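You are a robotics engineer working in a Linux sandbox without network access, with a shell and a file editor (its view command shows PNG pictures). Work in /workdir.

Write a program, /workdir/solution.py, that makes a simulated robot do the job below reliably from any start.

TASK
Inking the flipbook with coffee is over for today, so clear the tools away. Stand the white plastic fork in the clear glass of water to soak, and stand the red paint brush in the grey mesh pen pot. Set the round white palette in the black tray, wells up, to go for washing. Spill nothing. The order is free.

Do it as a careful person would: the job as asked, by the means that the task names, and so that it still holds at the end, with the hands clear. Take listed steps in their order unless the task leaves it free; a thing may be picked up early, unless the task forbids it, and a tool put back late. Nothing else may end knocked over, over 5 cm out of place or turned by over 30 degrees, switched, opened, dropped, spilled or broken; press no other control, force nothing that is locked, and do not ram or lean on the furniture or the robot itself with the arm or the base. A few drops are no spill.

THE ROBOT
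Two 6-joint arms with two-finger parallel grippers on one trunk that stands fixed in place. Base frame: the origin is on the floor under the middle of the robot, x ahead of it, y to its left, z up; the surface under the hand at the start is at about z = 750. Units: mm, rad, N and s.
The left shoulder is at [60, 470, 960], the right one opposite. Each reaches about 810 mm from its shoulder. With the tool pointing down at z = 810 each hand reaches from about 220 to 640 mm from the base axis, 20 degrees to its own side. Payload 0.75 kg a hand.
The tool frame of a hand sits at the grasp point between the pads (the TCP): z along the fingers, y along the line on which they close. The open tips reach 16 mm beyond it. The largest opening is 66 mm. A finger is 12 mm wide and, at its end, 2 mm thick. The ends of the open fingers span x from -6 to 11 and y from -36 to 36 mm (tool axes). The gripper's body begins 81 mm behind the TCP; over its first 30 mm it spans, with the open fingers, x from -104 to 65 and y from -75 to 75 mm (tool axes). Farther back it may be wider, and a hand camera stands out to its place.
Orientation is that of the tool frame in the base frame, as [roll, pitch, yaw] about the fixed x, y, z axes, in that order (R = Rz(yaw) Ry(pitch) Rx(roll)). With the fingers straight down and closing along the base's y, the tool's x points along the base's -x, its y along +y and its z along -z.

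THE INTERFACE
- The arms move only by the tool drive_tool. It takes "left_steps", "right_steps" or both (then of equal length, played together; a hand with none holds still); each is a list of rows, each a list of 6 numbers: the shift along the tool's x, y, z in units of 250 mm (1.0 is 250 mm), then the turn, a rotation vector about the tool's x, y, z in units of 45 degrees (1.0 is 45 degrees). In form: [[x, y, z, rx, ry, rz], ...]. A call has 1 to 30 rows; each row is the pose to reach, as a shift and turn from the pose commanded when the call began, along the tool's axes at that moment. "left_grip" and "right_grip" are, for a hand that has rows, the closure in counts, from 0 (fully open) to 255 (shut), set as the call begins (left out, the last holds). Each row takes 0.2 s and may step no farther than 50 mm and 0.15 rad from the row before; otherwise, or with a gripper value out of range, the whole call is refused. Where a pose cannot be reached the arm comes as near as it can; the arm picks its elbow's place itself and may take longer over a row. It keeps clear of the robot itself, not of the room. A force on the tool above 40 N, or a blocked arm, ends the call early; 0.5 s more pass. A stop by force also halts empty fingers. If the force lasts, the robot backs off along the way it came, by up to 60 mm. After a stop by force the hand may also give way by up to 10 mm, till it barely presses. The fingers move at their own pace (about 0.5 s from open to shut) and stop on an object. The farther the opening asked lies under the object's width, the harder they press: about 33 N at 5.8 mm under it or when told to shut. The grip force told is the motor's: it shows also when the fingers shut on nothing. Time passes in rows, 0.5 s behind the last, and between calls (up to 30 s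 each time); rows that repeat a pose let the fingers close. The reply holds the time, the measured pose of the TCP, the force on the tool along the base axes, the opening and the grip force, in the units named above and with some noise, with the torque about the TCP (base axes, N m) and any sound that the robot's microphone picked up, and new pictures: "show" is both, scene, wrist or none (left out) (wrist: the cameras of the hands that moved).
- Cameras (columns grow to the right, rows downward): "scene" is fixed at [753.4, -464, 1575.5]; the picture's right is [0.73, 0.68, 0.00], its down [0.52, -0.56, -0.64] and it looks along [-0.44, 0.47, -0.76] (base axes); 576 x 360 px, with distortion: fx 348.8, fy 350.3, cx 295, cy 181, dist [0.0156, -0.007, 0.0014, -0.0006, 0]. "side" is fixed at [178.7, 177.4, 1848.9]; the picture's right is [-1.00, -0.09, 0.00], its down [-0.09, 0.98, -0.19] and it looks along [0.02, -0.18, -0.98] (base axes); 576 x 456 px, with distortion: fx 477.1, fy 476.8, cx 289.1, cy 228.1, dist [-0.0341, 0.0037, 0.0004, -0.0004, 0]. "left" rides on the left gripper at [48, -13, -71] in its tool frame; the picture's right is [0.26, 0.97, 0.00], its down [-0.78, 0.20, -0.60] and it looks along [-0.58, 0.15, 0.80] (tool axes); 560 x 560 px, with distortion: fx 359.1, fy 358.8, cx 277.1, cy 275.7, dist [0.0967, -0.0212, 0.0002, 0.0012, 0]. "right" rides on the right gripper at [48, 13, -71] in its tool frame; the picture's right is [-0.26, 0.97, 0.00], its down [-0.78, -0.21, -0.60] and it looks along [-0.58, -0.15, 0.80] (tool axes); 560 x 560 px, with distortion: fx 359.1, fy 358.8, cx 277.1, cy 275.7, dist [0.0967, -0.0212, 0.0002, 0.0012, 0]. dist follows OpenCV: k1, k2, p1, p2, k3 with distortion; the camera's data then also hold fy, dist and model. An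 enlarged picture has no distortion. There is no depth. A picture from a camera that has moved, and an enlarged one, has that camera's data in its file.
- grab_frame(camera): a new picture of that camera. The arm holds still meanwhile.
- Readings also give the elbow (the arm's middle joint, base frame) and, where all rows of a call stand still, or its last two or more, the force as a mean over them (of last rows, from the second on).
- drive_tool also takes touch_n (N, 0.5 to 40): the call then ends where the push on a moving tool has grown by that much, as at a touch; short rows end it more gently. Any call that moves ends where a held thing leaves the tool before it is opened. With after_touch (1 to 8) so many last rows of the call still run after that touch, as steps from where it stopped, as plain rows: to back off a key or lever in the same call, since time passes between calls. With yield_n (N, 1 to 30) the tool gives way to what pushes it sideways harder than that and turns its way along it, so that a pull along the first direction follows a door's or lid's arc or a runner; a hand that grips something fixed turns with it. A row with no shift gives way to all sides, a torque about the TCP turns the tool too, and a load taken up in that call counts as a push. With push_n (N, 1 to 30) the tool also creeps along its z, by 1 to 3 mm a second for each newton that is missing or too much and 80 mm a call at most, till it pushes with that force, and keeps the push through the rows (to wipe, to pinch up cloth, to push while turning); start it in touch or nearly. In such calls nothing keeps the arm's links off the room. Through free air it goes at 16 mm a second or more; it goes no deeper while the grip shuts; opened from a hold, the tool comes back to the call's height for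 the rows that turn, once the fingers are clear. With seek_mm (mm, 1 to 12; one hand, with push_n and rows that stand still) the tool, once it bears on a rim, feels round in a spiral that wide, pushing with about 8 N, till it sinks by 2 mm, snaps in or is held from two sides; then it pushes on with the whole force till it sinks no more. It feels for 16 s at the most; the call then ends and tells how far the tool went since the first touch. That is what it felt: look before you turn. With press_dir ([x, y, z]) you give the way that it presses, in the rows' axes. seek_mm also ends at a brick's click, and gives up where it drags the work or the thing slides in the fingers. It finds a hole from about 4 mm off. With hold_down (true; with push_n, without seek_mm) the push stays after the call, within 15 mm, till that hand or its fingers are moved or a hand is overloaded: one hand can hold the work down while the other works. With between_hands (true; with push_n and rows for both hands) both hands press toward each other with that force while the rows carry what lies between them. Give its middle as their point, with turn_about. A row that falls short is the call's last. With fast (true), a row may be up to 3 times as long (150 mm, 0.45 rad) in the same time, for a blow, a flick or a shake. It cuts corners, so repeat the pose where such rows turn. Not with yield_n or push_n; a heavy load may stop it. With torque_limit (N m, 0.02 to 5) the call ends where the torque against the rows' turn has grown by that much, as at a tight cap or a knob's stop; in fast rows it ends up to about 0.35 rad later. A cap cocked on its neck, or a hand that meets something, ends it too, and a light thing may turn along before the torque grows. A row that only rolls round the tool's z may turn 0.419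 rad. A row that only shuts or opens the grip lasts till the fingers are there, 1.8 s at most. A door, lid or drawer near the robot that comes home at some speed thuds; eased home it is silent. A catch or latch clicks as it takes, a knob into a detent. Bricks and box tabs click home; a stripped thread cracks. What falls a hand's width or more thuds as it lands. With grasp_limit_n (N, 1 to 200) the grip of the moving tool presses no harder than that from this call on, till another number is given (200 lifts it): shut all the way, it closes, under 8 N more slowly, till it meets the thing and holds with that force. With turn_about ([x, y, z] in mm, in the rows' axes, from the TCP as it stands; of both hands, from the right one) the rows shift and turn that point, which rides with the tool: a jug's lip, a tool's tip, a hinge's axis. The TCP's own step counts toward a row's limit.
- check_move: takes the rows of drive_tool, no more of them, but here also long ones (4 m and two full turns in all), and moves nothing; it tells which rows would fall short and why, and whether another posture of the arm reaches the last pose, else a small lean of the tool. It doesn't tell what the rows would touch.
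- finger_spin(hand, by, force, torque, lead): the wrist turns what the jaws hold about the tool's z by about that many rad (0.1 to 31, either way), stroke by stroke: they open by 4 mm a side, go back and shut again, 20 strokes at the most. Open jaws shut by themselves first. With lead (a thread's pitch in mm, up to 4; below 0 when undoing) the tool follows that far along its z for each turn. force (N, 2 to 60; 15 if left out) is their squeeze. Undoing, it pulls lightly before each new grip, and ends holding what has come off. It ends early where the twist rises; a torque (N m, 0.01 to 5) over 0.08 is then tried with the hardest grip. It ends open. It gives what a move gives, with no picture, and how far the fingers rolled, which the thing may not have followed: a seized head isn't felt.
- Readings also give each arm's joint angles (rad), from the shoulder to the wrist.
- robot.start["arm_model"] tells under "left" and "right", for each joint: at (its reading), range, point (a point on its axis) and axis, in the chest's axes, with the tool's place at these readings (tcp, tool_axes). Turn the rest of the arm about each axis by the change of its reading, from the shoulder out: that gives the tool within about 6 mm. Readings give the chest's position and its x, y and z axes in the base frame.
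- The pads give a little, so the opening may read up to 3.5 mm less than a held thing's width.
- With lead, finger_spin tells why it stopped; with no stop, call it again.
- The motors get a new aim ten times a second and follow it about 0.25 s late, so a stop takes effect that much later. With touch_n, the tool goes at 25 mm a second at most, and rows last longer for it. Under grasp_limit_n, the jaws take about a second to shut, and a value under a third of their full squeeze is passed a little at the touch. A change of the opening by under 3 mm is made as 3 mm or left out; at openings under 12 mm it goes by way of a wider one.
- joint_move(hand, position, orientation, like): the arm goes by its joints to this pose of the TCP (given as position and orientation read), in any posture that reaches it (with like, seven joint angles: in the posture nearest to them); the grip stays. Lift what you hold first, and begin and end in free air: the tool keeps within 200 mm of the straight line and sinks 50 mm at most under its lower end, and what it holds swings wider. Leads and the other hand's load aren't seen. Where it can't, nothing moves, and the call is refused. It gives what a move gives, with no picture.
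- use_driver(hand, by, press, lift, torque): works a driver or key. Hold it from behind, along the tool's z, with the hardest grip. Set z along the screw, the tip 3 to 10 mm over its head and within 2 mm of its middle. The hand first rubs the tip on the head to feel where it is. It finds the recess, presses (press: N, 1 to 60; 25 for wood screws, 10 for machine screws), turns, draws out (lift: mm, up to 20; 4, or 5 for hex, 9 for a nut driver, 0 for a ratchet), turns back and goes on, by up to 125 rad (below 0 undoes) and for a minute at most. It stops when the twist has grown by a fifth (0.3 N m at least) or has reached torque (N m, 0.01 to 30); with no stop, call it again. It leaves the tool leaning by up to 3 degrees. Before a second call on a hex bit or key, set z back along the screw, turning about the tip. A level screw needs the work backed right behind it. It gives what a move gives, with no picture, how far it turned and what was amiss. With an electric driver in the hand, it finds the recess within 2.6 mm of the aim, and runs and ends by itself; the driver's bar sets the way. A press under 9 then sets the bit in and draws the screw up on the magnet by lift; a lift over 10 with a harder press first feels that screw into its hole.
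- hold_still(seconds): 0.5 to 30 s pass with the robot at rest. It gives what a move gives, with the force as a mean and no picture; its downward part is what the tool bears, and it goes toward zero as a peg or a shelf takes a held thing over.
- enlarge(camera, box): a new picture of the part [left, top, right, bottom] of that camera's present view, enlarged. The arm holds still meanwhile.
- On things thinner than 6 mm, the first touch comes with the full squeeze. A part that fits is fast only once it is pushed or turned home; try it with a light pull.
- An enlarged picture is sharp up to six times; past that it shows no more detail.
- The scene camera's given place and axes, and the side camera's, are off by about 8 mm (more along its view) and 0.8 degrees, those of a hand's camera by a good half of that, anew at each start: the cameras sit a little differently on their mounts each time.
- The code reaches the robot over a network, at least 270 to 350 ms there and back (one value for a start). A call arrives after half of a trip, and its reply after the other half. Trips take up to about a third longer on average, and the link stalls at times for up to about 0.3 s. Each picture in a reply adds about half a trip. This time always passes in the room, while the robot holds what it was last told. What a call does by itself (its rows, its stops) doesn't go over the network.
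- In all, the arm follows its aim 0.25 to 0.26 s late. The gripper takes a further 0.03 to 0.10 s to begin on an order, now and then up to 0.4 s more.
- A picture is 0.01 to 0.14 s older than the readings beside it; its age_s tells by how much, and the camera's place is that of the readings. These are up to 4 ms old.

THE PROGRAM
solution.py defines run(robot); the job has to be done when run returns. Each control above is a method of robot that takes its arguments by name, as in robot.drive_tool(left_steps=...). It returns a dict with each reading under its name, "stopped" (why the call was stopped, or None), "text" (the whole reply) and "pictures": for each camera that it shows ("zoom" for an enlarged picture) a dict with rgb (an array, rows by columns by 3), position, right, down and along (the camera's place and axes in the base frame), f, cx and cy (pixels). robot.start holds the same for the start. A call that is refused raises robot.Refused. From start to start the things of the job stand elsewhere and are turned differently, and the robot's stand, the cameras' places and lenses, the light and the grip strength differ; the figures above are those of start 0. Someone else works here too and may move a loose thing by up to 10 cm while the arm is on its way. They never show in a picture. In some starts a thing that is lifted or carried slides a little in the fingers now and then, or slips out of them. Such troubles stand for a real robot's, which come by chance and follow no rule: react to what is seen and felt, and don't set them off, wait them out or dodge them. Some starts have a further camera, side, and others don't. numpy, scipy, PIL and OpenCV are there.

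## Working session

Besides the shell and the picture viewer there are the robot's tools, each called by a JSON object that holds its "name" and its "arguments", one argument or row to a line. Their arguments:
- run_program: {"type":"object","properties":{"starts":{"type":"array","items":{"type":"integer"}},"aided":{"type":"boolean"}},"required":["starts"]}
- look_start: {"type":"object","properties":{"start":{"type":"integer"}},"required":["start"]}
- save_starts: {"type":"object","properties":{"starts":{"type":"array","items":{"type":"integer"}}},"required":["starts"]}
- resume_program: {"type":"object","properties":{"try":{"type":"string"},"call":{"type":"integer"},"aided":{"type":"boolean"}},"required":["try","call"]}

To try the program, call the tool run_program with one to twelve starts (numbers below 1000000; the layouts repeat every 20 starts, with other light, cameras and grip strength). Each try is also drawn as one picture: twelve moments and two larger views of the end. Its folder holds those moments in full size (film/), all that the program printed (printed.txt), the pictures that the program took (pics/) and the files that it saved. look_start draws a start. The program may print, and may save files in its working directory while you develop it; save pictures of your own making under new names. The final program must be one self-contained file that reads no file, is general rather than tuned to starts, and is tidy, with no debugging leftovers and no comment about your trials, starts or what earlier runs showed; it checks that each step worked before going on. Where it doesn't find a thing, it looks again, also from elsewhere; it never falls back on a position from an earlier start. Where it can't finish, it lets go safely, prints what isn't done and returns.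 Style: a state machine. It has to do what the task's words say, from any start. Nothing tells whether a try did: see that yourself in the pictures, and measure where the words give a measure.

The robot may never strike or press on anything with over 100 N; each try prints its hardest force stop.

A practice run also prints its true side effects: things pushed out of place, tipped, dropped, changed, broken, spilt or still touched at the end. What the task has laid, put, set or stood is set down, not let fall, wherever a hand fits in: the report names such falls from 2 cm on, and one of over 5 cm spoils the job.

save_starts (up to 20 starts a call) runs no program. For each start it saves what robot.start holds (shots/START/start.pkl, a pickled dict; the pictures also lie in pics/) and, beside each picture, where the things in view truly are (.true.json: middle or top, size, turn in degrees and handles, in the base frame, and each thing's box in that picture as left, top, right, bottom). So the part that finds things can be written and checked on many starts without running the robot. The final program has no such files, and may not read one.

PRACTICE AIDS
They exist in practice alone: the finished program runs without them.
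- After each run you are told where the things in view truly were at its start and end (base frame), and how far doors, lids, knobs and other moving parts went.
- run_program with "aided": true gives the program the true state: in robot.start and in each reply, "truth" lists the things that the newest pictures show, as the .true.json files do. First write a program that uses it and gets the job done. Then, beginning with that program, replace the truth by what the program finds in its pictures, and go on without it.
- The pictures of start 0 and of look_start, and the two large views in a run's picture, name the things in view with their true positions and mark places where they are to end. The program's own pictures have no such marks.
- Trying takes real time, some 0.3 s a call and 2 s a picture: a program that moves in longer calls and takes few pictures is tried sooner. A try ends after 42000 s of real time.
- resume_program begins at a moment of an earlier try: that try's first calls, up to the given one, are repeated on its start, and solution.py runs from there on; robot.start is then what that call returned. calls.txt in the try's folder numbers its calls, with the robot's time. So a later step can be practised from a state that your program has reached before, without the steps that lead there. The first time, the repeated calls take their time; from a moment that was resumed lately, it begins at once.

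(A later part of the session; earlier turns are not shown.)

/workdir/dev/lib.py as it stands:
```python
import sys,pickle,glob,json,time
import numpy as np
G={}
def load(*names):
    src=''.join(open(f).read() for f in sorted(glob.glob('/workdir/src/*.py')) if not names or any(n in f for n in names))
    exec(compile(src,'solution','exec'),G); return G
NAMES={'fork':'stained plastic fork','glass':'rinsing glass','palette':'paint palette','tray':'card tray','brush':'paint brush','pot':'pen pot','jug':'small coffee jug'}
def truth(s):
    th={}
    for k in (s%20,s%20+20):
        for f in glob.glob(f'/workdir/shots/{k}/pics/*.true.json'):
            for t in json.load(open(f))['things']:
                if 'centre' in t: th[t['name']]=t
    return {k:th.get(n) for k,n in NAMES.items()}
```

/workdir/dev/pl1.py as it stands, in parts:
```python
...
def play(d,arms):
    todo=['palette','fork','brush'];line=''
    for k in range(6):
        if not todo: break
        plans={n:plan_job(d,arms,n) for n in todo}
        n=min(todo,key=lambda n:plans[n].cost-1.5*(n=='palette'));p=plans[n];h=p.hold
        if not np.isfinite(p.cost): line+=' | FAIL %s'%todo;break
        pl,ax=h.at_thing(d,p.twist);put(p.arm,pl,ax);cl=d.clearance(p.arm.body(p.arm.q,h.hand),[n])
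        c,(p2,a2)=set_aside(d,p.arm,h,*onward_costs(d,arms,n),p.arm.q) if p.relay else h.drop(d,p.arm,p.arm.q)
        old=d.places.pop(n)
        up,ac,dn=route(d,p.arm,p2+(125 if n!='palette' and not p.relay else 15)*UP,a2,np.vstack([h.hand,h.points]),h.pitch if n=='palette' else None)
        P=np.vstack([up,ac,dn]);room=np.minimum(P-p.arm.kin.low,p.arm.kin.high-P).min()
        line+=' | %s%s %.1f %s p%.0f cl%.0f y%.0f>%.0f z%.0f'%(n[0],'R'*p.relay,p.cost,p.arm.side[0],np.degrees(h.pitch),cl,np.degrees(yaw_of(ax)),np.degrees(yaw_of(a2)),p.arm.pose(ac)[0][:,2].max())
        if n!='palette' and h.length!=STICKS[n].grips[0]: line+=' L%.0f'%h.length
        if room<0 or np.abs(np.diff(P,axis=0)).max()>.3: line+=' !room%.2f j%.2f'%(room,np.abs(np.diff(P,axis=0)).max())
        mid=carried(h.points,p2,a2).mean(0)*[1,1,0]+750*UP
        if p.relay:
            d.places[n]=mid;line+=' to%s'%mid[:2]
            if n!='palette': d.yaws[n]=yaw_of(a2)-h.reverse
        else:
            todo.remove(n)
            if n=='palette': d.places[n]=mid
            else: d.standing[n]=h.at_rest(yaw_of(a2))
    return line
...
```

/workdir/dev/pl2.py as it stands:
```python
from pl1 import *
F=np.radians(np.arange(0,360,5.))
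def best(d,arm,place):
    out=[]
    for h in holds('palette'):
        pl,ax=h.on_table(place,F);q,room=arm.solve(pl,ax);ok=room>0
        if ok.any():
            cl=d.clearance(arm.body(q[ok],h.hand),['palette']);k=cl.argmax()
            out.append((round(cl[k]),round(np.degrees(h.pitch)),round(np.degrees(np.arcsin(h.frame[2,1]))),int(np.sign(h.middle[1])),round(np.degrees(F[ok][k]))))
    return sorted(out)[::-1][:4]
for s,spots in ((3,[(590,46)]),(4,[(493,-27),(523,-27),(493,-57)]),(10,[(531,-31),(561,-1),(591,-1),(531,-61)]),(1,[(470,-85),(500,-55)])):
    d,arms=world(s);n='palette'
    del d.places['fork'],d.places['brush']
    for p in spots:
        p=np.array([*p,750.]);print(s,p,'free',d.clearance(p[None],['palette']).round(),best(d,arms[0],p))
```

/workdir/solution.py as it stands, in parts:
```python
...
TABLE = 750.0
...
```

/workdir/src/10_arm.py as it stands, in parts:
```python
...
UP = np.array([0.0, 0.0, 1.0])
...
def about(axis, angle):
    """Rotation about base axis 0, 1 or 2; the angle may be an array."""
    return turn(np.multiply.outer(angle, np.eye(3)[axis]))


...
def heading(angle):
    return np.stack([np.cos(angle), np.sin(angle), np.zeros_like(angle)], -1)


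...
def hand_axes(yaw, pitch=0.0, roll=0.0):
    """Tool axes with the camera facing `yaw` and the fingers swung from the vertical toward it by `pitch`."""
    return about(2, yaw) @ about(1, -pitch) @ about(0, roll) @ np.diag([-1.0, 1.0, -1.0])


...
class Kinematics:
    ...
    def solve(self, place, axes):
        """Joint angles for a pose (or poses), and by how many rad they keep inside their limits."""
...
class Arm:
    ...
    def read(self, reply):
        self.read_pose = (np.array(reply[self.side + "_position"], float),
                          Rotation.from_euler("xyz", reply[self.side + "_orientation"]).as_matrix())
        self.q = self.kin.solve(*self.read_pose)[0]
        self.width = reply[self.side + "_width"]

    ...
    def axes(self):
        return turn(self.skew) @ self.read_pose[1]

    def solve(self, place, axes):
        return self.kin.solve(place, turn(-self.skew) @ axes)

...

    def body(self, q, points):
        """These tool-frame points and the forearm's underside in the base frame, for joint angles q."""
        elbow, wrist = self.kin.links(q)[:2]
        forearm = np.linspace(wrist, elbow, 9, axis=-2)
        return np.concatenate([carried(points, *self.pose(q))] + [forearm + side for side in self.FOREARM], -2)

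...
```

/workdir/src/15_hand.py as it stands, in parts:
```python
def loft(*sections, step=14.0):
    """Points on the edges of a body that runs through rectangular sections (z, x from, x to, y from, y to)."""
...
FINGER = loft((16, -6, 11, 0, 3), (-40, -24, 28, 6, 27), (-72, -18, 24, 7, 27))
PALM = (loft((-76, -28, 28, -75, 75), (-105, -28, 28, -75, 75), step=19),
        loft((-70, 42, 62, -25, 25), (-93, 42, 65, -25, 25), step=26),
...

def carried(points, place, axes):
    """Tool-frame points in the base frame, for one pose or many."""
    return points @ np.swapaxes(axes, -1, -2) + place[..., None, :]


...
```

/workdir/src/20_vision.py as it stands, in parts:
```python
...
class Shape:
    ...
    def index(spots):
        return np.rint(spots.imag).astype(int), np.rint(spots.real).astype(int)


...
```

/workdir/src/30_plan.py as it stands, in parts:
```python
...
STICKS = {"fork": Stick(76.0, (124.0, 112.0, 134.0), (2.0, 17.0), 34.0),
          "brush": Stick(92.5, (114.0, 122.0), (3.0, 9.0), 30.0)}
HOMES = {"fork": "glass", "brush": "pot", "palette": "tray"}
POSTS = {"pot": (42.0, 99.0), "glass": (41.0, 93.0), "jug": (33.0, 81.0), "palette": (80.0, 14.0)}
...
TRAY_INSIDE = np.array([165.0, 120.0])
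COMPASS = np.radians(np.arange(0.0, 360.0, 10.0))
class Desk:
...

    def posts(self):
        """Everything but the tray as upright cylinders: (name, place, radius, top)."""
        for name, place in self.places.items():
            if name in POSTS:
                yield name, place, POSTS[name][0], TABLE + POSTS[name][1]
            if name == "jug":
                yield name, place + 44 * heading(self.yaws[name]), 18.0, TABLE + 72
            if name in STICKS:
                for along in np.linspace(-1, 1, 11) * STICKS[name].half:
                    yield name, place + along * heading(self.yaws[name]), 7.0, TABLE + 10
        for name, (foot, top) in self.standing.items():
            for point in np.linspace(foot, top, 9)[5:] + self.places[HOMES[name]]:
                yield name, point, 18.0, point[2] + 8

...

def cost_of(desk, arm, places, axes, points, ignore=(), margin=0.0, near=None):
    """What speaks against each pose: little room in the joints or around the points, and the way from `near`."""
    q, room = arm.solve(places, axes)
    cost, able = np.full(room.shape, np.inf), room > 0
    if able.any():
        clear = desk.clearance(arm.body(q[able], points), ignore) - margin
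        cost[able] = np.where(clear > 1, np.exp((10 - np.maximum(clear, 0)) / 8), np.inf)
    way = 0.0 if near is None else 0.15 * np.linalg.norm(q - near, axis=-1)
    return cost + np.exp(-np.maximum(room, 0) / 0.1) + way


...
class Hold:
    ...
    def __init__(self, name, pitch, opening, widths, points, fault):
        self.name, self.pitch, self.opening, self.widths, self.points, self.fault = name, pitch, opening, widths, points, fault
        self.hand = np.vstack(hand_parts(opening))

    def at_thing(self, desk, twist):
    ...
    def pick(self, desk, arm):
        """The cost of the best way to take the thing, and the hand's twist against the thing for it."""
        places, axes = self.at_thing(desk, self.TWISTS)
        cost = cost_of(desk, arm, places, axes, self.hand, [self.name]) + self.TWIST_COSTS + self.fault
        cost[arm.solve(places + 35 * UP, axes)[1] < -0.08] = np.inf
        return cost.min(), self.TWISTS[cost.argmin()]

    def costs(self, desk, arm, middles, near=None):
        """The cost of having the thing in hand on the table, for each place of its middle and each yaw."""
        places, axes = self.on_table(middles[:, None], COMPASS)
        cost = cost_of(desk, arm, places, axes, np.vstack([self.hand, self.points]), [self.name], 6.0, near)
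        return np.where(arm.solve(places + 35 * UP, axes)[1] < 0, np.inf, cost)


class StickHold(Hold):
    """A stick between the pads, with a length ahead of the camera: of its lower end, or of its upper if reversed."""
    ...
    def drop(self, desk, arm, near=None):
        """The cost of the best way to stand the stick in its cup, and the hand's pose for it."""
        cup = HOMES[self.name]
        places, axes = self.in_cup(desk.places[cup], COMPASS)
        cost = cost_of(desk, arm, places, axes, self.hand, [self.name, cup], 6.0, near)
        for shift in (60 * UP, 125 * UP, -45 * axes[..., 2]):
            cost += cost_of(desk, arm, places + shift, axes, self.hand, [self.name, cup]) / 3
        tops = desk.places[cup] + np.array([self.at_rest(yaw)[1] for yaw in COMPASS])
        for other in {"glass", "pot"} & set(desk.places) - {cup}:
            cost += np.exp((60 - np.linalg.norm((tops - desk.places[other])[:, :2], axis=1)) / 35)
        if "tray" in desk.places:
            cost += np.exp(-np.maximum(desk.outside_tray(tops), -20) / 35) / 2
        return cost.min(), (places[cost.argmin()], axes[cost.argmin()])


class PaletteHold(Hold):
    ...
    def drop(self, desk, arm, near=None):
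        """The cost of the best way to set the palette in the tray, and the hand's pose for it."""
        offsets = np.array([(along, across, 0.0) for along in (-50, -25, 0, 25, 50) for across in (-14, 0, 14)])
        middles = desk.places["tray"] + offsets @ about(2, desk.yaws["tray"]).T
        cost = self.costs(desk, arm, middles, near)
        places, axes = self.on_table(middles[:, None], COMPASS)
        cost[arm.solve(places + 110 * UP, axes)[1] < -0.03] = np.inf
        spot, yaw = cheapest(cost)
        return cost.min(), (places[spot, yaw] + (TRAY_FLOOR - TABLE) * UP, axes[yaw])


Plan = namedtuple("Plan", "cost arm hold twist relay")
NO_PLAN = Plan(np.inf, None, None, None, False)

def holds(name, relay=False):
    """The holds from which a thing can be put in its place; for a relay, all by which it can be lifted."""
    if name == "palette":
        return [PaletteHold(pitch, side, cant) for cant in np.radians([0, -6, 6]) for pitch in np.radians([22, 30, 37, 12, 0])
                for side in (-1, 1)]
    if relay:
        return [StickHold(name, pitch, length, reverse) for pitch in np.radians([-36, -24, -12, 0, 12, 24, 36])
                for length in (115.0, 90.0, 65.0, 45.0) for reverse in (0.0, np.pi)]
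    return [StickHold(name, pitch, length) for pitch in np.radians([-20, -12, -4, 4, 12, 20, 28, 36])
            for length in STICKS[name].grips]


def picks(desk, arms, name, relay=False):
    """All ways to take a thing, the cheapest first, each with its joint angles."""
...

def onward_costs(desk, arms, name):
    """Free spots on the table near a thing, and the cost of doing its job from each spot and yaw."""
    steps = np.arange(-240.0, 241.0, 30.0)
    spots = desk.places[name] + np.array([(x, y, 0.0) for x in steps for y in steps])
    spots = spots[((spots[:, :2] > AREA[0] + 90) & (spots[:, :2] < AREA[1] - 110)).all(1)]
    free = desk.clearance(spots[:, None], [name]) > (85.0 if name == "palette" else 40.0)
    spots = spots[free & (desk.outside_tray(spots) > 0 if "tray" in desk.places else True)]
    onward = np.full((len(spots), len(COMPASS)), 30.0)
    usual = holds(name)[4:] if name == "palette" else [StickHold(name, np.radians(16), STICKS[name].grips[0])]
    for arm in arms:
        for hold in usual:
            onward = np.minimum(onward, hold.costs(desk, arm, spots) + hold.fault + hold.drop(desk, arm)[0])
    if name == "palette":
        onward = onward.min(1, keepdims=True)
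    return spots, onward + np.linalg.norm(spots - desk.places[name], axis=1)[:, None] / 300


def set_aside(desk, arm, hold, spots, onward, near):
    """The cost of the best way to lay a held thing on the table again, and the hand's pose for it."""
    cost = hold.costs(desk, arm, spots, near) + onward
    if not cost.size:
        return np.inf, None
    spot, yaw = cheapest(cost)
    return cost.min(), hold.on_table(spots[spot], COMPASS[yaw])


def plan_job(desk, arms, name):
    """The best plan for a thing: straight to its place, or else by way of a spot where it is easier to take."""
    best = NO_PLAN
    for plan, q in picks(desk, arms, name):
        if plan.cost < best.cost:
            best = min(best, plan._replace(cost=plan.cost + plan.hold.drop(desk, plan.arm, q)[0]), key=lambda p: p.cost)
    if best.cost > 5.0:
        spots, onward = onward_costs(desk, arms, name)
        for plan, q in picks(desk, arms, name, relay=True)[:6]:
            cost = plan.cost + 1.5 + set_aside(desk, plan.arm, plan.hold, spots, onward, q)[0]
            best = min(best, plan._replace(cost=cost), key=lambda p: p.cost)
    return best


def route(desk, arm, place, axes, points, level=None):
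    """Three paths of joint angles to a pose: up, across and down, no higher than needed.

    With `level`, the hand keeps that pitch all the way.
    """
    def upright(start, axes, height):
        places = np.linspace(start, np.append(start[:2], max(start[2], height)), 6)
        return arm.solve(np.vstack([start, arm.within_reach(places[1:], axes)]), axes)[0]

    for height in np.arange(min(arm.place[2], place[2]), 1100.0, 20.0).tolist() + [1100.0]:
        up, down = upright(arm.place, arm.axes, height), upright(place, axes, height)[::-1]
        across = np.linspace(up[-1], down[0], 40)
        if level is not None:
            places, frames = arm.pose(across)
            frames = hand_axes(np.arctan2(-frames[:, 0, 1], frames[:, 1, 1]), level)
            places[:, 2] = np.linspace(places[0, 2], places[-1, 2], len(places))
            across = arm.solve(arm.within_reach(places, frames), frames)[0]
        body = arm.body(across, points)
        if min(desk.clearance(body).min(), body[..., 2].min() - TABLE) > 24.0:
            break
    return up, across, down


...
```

```bash
cd /workdir && sed -i 's/np.radians(\[22, 30, 37, 12, 0\])/np.radians([22, -20, 30, 37, 12, 0, -12, -28])/' src/30_plan.py && sed -i 's/(531,-61)\]/(531,-61),(501,-91),(471,-131),(265,-90)]/' dev/pl2.py && python dev/pl2.py; ls runs/011_start4/pics | tail -22 | grep png
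```

```text
3 [590.  46. 750.] free 86.0 [(5, -28, 6, 1, 165), (3, -20, 6, 1, 180), (3, -28, 0, 1, 170), (2, 22, -6, -1, 355)]
4 [493. -27. 750.] free 109.0 [(18, -12, -6, -1, 65), (16, -20, 0, -1, 70), (14, -20, -6, -1, 70), (11, 22, 0, 1, 260)]
4 [523. -27. 750.] free 109.0 [(22, -20, -6, -1, 75), (18, 37, -6, 1, 290), (17, 30, 0, 1, 285), (15, 22, 6, 1, 265)]
4 [493. -57. 750.] free 126.0 [(12, 30, 6, 1, 250), (11, 30, -6, -1, 10), (10, 37, -6, -1, 10), (9, 37, 6, 1, 255)]
10 [531. -31. 750.] free 103.0 [(-1, 37, 6, 1, 255), (-2, 37, 0, -1, 0), (-3, 37, 6, -1, 325), (-3, 37, -6, -1, 330)]
10 [561.  -1. 750.] free 83.0 [(11, -28, -6, -1, 85), (1, 30, 6, 1, 265), (0, 37, 6, 1, 270), (0, 37, -6, 1, 290)]
10 [591.  -1. 750.] free 83.0 []
10 [531. -61. 750.] free 106.0 []
10 [501. -91. 750.] free 88.0 []
10 [ 471. -131.  750.] free 90.0 []
10 [265. -90. 750.] free 88.0 [(30, 0, -6, 1, 195), (29, 12, 0, -1, 335), (29, 12, -6, -1, 335), (28, 0, 6, 1, 190)]
1 [470. -85. 750.] free 99.0 [(9, 37, 6, 1, 270), (9, 37, 0, 1, 270), (8, -28, -6, -1, 75), (7, 30, 6, 1, 270)]
1 [500. -55. 750.] free 87.0 [(16, -28, -6, -1, 90), (11, 37, -6, 1, 305), (6, 37, 0, 1, 300), (6, 30, 6, 1, 290)]
178_right.png
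181_zoom.png
187_right.png
192_left.png
194_zoom.png
196_left.png
197_zoom.png
200_left.png
201_zoom.png
204_left.png
205_zoom.png
```

```bash
cd /workdir && python - <<'E'
import cv2,numpy as np
ims=[]
for f in ('192_left','196_left','194_zoom','197_zoom'):
    im=cv2.imread(f'runs/011_start4/pics/{f}.png').astype(np.float32)
    im=(255*np.clip(im/140,0,1)**0.7).astype(np.uint8)
    if 'left' in f: im=cv2.resize(im[:330,80:500],None,fx=1.85,fy=1.85,interpolation=cv2.INTER_CUBIC)
    else: im=cv2.resize(im,None,fx=1.35,fy=1.35)
    c=np.zeros((610,780,3),np.uint8);im=im[:610,:780];c[:im.shape[0],:im.shape[1]]=im;ims.append(c)
cv2.imwrite('dev/g.png',np.vstack([np.hstack(ims[:2]),np.hstack(ims[2:])])[:1120])
E
```

```text
(no output)
```

View /workdir/dev/g.png

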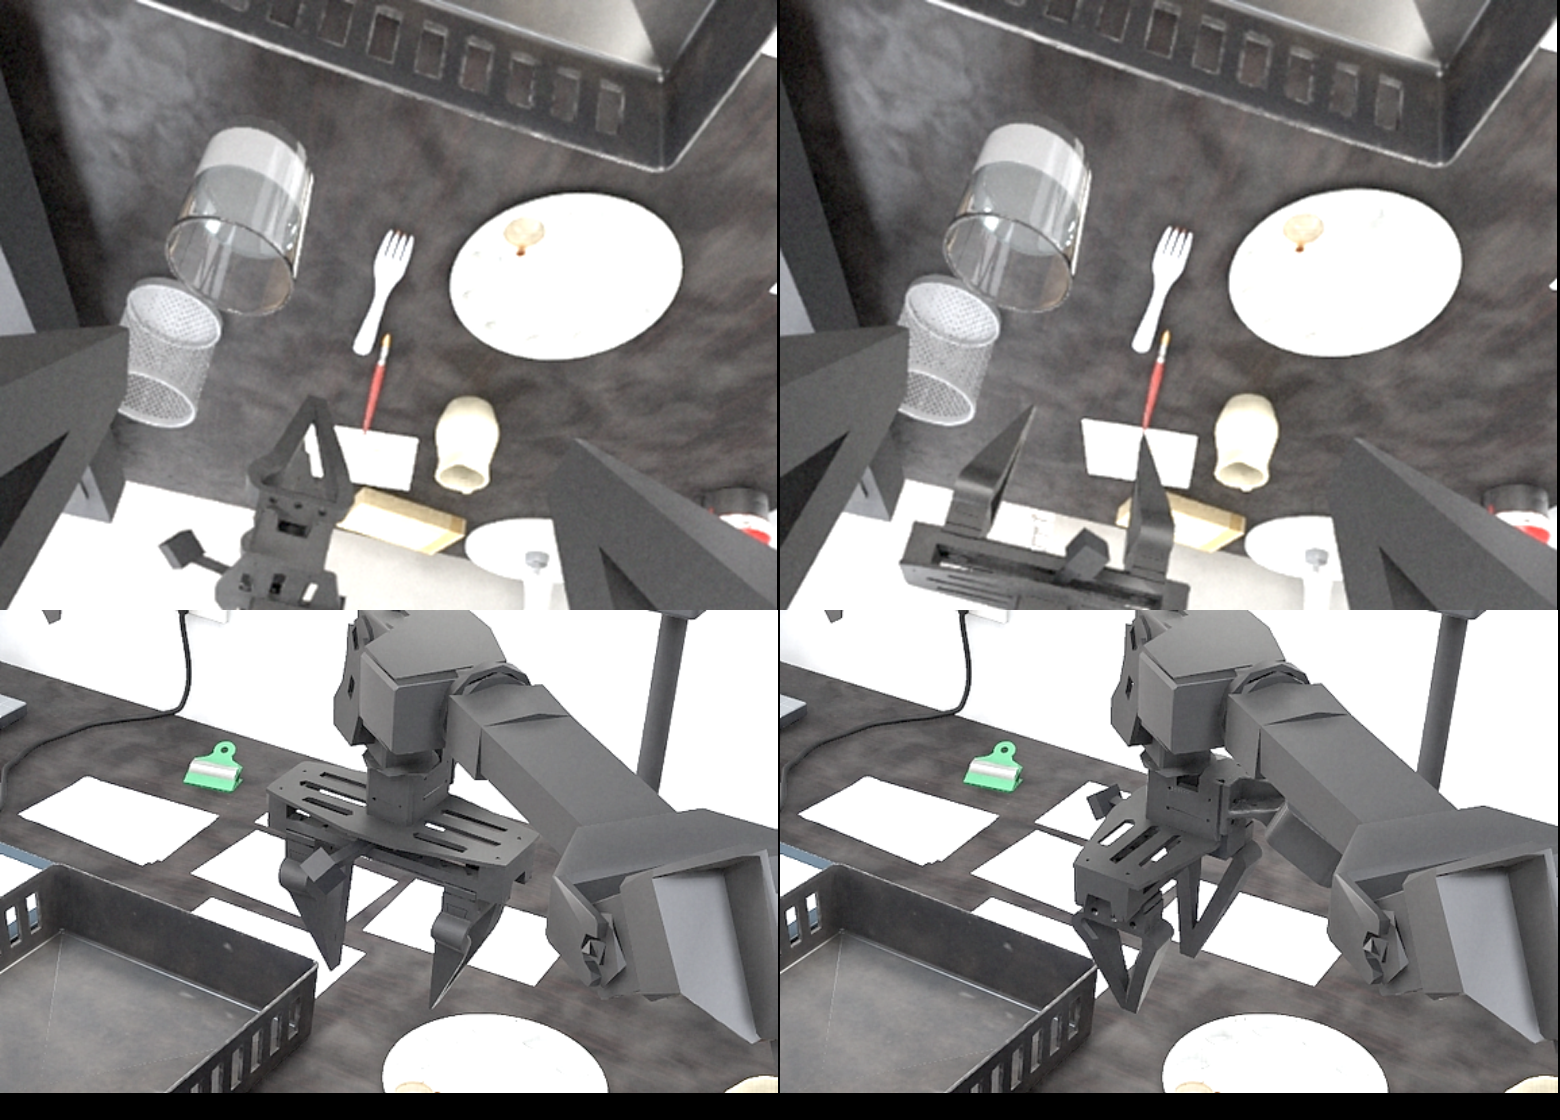

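```bash
cd /workdir && python - <<'E'
p='src/15_hand.py';s=open(p).read()
a=s.index('PALM = (');b=s.index('def carried')
s=s[:a]+'''CAMERA = loft((-70, 43, 60, 4, 25), (-82, 41, 66, 2, 27), (-94, 25, 62, 4, 25), step=26)
PALM = (loft((-78, -21, 21, -75, 75), (-108, -23, 23, -75, 75), step=19),
        loft((-100, -106, -72, -22, 22), (-145, -108, -30, -22, 22), step=26),
        loft((-106, -40, 35, -35, 35), (-230, -40, 35, -35, 35), step=40))


def hand_parts(side, opening):
    """The two fingers and the other parts of a hand, as points in its tool frame."""
    finger = FINGER + [0, opening / 2, 0]
    return (finger, finger * [1, -1, 1], CAMERA * [1, 1 if side == "right" else -1, 1]) + PALM


'''+s[b:]
open(p,'w').write(s)
p='src/10_arm.py';s=open(p).read()
s=s.replace('''    def body(self, q, points):''','''    def hand(self, opening, *load):
        """Points on the hand and on its load, in the tool frame."""
        return np.vstack(hand_parts(self.side, opening) + load)

    def body(self, q, points):''')
open(p,'w').write(s)
p='src/30_plan.py';s=open(p).read()
s=s.replace('''        self.hand = np.vstack(hand_parts(opening))
''','')
s=s.replace('np.vstack([self.hand, self.points])','arm.hand(self.opening, self.points)').replace('self.hand,','arm.hand(self.opening),')
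s=s.replace('''    With `level`, the hand keeps that pitch all the way.''','''    With `level`, the hand turns only about the vertical.''').replace('points, level=None)','points, level=False)').replace('if level is not None:','if level:')
s=s.replace('''            frames = hand_axes(np.arctan2(-frames[:, 0, 1], frames[:, 1, 1]), level)
''','''            spins = frames @ axes.T
            frames = about(2, np.arctan2(spins[:, 1, 0] - spins[:, 0, 1], spins[:, 0, 0] + spins[:, 1, 1])) @ axes
''')
s=s.replace("usual = holds(name)[4:] if","usual = holds(name) if")
s=s.replace("[self.name], 6.0, near)\n        return np.where(arm.solve(places + 35 * UP, axes)[1] < 0, np.inf, cost)","[self.name], 3.0, near)\n        return np.where(arm.solve(places + 35 * UP, axes)[1] < -0.08, np.inf, cost)")
s=s.replace('''        cost[arm.solve(places + 110 * UP, axes)[1] < -0.03] = np.inf''','''        cost[arm.solve(places + 110 * UP, axes)[1] < -0.12] = np.inf''')
open(p,'w').write(s)
E
sed -i 's/h.hand)/arm.hand(h.opening))/' dev/pl2.py; sed -i "s/np.vstack(\[h.hand,h.points\]),h.pitch if n=='palette' else None/p.arm.hand(h.opening,h.points),n=='palette'/; s/p.arm.q,h.hand)/p.arm.q,p.arm.hand(h.opening))/" dev/pl1.py; python dev/pl2.py; python dev/pl1.py
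```

```text
3 [590.  46. 750.] free 86.0 [(10, 30, 6, -1, 345), (10, 22, -6, -1, 355), (8, 30, 0, -1, 350), (8, 30, -6, -1, 350)]
4 [493. -27. 750.] free 109.0 [(24, -12, -6, -1, 65), (20, -20, -6, -1, 70), (16, -20, 0, -1, 70), (12, 12, 6, 1, 250)]
4 [523. -27. 750.] free 109.0 [(22, 37, -6, 1, 285), (22, -20, -6, -1, 75), (20, 30, 0, 1, 280), (17, 37, 0, 1, 285)]
4 [493. -57. 750.] free 126.0 [(14, 37, 6, -1, 310), (13, 30, 6, 1, 250), (11, 30, -6, -1, 10), (11, 22, -6, -1, 5)]
10 [531. -31. 750.] free 103.0 [(-2, 37, 6, 1, 255), (-2, 37, 0, -1, 0), (-3, 37, 6, -1, 325), (-3, 37, -6, -1, 330)]
10 [561.  -1. 750.] free 83.0 [(17, -28, -6, -1, 85), (3, 37, -6, 1, 290), (1, 37, 0, -1, 0), (1, 30, 6, 1, 265)]
10 [591.  -1. 750.] free 83.0 []
10 [531. -61. 750.] free 106.0 []
10 [501. -91. 750.] free 88.0 []
10 [ 471. -131.  750.] free 90.0 []
10 [265. -90. 750.] free 88.0 [(32, 0, 6, 1, 190), (32, 0, 0, 1, 195), (32, 0, -6, 1, 195), (31, 12, 6, 1, 200)]
1 [470. -85. 750.] free 99.0 [(9, 37, 6, 1, 270), (9, 37, 0, 1, 270), (9, 30, 6, 1, 265), (8, -28, -6, -1, 75)]
1 [500. -55. 750.] free 87.0 [(20, -28, -6, -1, 85), (16, 37, 0, 1, 295), (14, 37, -6, 1, 300), (13, 30, 6, 1, 290)]
 0  | f 0.7 r p12 cl21 y86>-160 z1005 | b 2.3 r p12 cl5 y-81>-20 z996 | pR 5.2 r p37 cl55 y70>90 z806 to[489. -25.] | p 1.9 l p22 cl22 y-40>-110 z927 30.7s
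 1  | p 3.3 r p37 cl29 y70>80 z866 | f 1.8 r p4 cl12 y-79>-50 z1004 | b 1.8 r p12 cl8 y-0>-20 z996 0.7s
 2  | b 0.5 r p20 cl31 y89>120 z998 | p 2.2 l p37 cl23 y-60>-70 z866 | f 1.5 l p4 cl17 y-89>-130 z1004 0.8s
 3  | f 0.6 r p12 cl34 y84>-160 z1005 | b 0.9 r p4 cl18 y-114>-50 z995 | p 4.0 l p30 cl8 y-10>50 z930 0.8s
 4  | b 1.5 r p12 cl9 y-90>-30 z996 | f 0.5 r p12 cl28 y90>180 z1005 | pR 6.8 r p22 cl38 y-10>-0 z807 to[523. -27.] | p 3.9 l p-28 cl9 y80>-50 z930 25.6s
 5  | p 1.1 l p22 cl24 y-80>-80 z867 | b 1.2 r p4 cl26 y-63>-40 z995 | f 1.8 l p4 cl16 y-70>20 z993 L112 1.6s
 6  | p 2.7 l p37 cl19 y-50>-70 z866 | b 1.3 r p4 cl36 y-102>-20 z995 | f 3.0 r p28 cl36 y86>-70 z1008 0.6s
 7  | b 0.5 r p12 cl33 y-83>-20 z996 | f 2.9 r p36 cl15 y93>180 z1018 L134 | pR 4.6 r p30 cl43 y70>130 z807 to[476. -34.] | p 1.2 l p22 cl30 y-10>70 z867 26.7s
 8  | b 0.6 r p20 cl26 y172>150 z998 | p 2.4 l p30 cl16 y-20>60 z867 | f 1.2 l p4 cl22 y-79>30 z1004 1.0s
 9  | p 2.3 l p30 cl18 y-50>100 z867 | b 1.1 r p-4 cl29 y-127>-40 z993 | f 1.3 l p12 cl10 y-87>180 z1005 1.0s
10  | b 1.3 r p4 cl12 y-89>-40 z995 | fR 3.8 r p36 cl24 y79>100 z806 L115 to[ 460. -244.] | f 0.4 r p12 cl58 y-80>-70 z1005 | pR 33.2 r p30 cl53 y60>70 z807 to[591. -91.] | pR 10.2 r p22 cl44 y80>170 z887 to[ 351. -151.] | p 2.8 l p37 cl19 y-70>-90 z946 57.5s
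11  | p 2.0 l p30 cl31 y-60>-90 z867 | f 1.2 l p4 cl17 y-91>50 z1004 | b 1.2 r p28 cl19 y8>100 z999 0.9s
12  | f 0.4 r p20 cl52 y86>170 z1007 | b 0.5 r p12 cl68 y-72>-20 z996 | pR 5.8 r p37 cl75 y60>120 z906 to[485. -23.] | p 1.7 l p-20 cl17 y80>-50 z867 29.6s
13  | b 1.0 r p12 cl27 y180>-10 z996 | f 1.9 l p4 cl15 y-59>80 z1004 | pR 5.1 r p37 cl69 y70>130 z866 to[447. -33.] | p 1.1 l p-12 cl27 y60>-60 z867 25.9s
14  | f 1.1 r p12 cl13 y95>-30 z1005 | b 2.6 r p28 cl11 y-97>-10 z1006 L122 | pR 4.1 r p30 cl74 y70>140 z807 to[423. -37.] | p 0.9 l p-12 cl27 y60>60 z867 24.4s
15  | p 1.6 l p30 cl40 y-70>-80 z867 | b 0.6 r p20 cl37 y-102>-30 z998 | f 1.3 l p-4 cl24 y38>10 z1002 1.1s
16  | p 2.0 l p37 cl37 y-60>-70 z866 | b 1.2 r p4 cl62 y-128>-80 z995 | f 3.5 r p20 cl3 y84>-150 z1007 0.8s
17  | p 1.8 r p-20 cl64 y-120>-80 z867 | f 0.7 r p20 cl20 y88>160 z1007 | b 0.8 r p20 cl22 y-91>-30 z998 1.0s
18  | p 1.0 l p22 cl38 y-60>-80 z867 | b 1.0 r p4 cl41 y174>-40 z995 | fR 6.8 l p24 cl6 y-58>-120 z827 L45 to[525. 177.] | f 0.9 l p4 cl36 y60>70 z1004 4.4s
19  | p 2.0 l p30 cl30 y-60>-90 z867 | b 0.7 r p12 cl19 y-91>-30 z996 | f 1.3 r p20 cl11 y87>-160 z1007 0.9s
```

```bash
cd /workdir && python - <<'E'
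p='src/30_plan.py';s=open(p).read()
a=s.index('    def posts(self):');b=s.index('def cost_of(')
s=s[:a]+'''    def solids(self):
        """Everything as upright blocks around a line on the table: (name, one end, other end, radius, top)."""
        yield "platform", (-223, -900), (-223, 900), 400.0, TABLE + 84
        yield "wall", (1190, -900), (1190, 900), 400.0, 3000.0
        for name, place in self.places.items():
            along, across = heading(self.yaws[name]), heading(self.yaws[name] + np.pi / 2)
            if name in POSTS:
                yield name, place, place + 0.1 * along, POSTS[name][0], TABLE + POSTS[name][1]
            if name == "jug":
                yield name, place, place + 46 * along, 16.0, TABLE + 72
            if name in STICKS:
                yield name, place - STICKS[name].half * along, place + STICKS[name].half * along, 7.0, TABLE + 10
            if name == "tray":
                corners = place + (np.array([[1, 1], [1, -1], [-1, -1], [-1, 1]]) * (TRAY_INSIDE + 4)) @ [along, across]
                for start, end in zip(corners, np.roll(corners, 1, axis=0)):
                    yield name, start, end, 4.0, TABLE + 66
        for name, (foot, top) in self.standing.items():
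            points = np.linspace(foot, top, 6)[3:] + self.places[HOMES[name]]
            for start, end in zip(points, points[1:]):
                yield name, start, end, 16.0, end[2] + 6

    def outside_tray(self, points):
        """How far points lie outside the tray's inner walls, as seen from above."""
        if "tray" not in self.places:
            return np.full(points.shape[:-1], np.inf)
        return (np.abs((points - self.places["tray"]) @ about(2, self.yaws["tray"]))[..., :2] - TRAY_INSIDE).max(-1)

    def clearance(self, points, ignore=(), most=70.0):
        """How far a set of points (or each of many sets) keeps from the solids."""
        spots, heights = (points[..., 0] + 1j * points[..., 1]).astype(np.complex64), points[..., 2].astype(np.float32)
        lowest = heights.reshape(-1, heights.shape[-1]).min(0, initial=np.inf)
        clear = np.full(heights.shape[:-1], most)
        for name, start, end, radius, top in self.solids():
            low = lowest < top + most
            if name not in ignore and low.any():
                start, line = complex(*start[:2]), complex(*end[:2]) - complex(*start[:2])
                along = (spots[..., low] - start) * (1 / line)
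                out = np.abs(along - np.clip(along.real, 0, 1)) * abs(line) - radius
                over = heights[..., low] - float(top)
                clear = np.minimum(clear, np.where(np.minimum(out, over) > 0, np.hypot(out, over), np.maximum(out, over)).min(-1))
        return clear


'''+s[b:]
s=s.replace('''        if "tray" in desk.places:
            cost += np.exp(-np.maximum(desk.outside_tray(tops), -20) / 35) / 2''','''        cost += np.exp(-np.maximum(desk.outside_tray(tops), -20) / 35) / 2''')
a=s.index('def onward_costs');b=s.index('def set_aside')
s=s[:a]+'''def onward_costs(desk, arms, name, origin):
    """Free spots on the table, and the cost of bringing a thing there from an origin and on to its place."""
    spots = np.array([(x, y, TABLE) for x in np.arange(270.0, 640.0, 28.0) for y in np.arange(-330.0, 220.0, 28.0)])
    need = 85.0 if name == "palette" else 45.0
    spots = spots[(desk.clearance(spots[:, None], [name], need) >= need) & (desk.outside_tray(spots) > 0)]
    onward = np.full((len(spots), len(COMPASS)), NO_PLAN.cost)
    usual = holds(name)[:16] if name == "palette" else [StickHold(name, np.radians(16), STICKS[name].grips[0])]
    for arm in arms:
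        for hold in usual:
            drop = hold.drop(desk, arm)[0] + hold.fault
            if drop < 6.0:
                onward = np.minimum(onward, hold.costs(desk, arm, spots) + drop)
    if name == "palette":
        onward = onward.min(1, keepdims=True)
    return spots, onward + np.linalg.norm(spots - origin, axis=1)[:, None] / 300


'''+s[b:]
s=s.replace('onward_costs(desk, arms, name)\n','onward_costs(desk, arms, name, desk.places[name])\n')
s=s.replace('NO_PLAN = Plan(np.inf,','NO_PLAN = Plan(25.0,')
s=s.replace('''        for plan, q in picks(desk, arms, name, relay=True)[:6]:''','''        for plan, q in picks(desk, arms, name, relay=True)[:8]:''')
open(p,'w').write(s)
E
sed -i 's/onward_costs(d,arms,n)/onward_costs(d,arms,n,d.places[n])/; s/if not np.isfinite(p.cost)/if h is None/' dev/pl1.py; python dev/pl1.py | grep -n "R \|FAIL\|!room"
```

```text
1: 0  | f 0.7 r p12 cl20 y86>-160 z1005 | b 2.3 r p12 cl5 y-81>-20 z996 | pR 4.9 r p37 cl55 y70>90 z806 to[494. -22.] | p 1.7 l p30 cl27 y-50>-120 z927 4.8s
5: 4  | b 1.5 r p12 cl9 y-90>-30 z996 | f 0.5 r p12 cl28 y90>180 z1005 | pR 6.3 r p22 cl38 y-10>10 z927 to[494. -22.] | p 1.9 l p-20 cl19 y70>-50 z927 3.6s
8: 7  | b 0.5 r p12 cl33 y-83>-20 z996 | f 2.9 r p36 cl15 y93>180 z1018 L134 | pR 4.3 r p-28 cl46 y-110>-110 z807 to[522.   6.] | p 1.3 l p22 cl40 y-80>-100 z867 4.3s
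11:10  | b 1.3 r p4 cl12 y-89>-40 z995 | fR 3.8 r p36 cl24 y79>100 z806 L115 to[ 438. -246.] | f 0.4 r p12 cl50 y-80>-70 z1005 | pR 6.6 r p-28 cl41 y-110>20 z927 to[ 270. -106.] | p 0.6 l p0 cl29 y-160>-110 z926 6.9s
13:12  | f 0.4 r p20 cl52 y86>170 z1007 | b 0.5 r p12 cl68 y-72>-20 z996 | pR 5.6 r p37 cl34 y-0>70 z926 to[466. -22.] | p 1.1 l p-12 cl27 y70>120 z927 3.4s
14:13  | b 1.0 r p12 cl27 y180>-10 z996 | f 1.9 l p4 cl15 y-59>80 z1004 | pR 5.1 r p37 cl69 y70>120 z846 to[466. -22.] | p 1.1 l p-12 cl30 y70>60 z867 3.9s
15:14  | f 1.1 r p12 cl13 y95>-30 z1005 | b 2.6 r p28 cl11 y-97>-10 z1006 L122 | pR 4.2 r p30 cl36 y10>-0 z847 to[438. -22.] | p 0.8 l p-12 cl30 y70>60 z867 3.6s
19:18  | p 1.0 l p22 cl38 y-60>-80 z867 | b 1.0 r p4 cl41 y174>-40 z995 | fR 6.7 l p24 cl6 y-58>30 z908 L45 to[270. 174.] | f 0.5 l p12 cl23 y-150>180 z1005 2.6s
```

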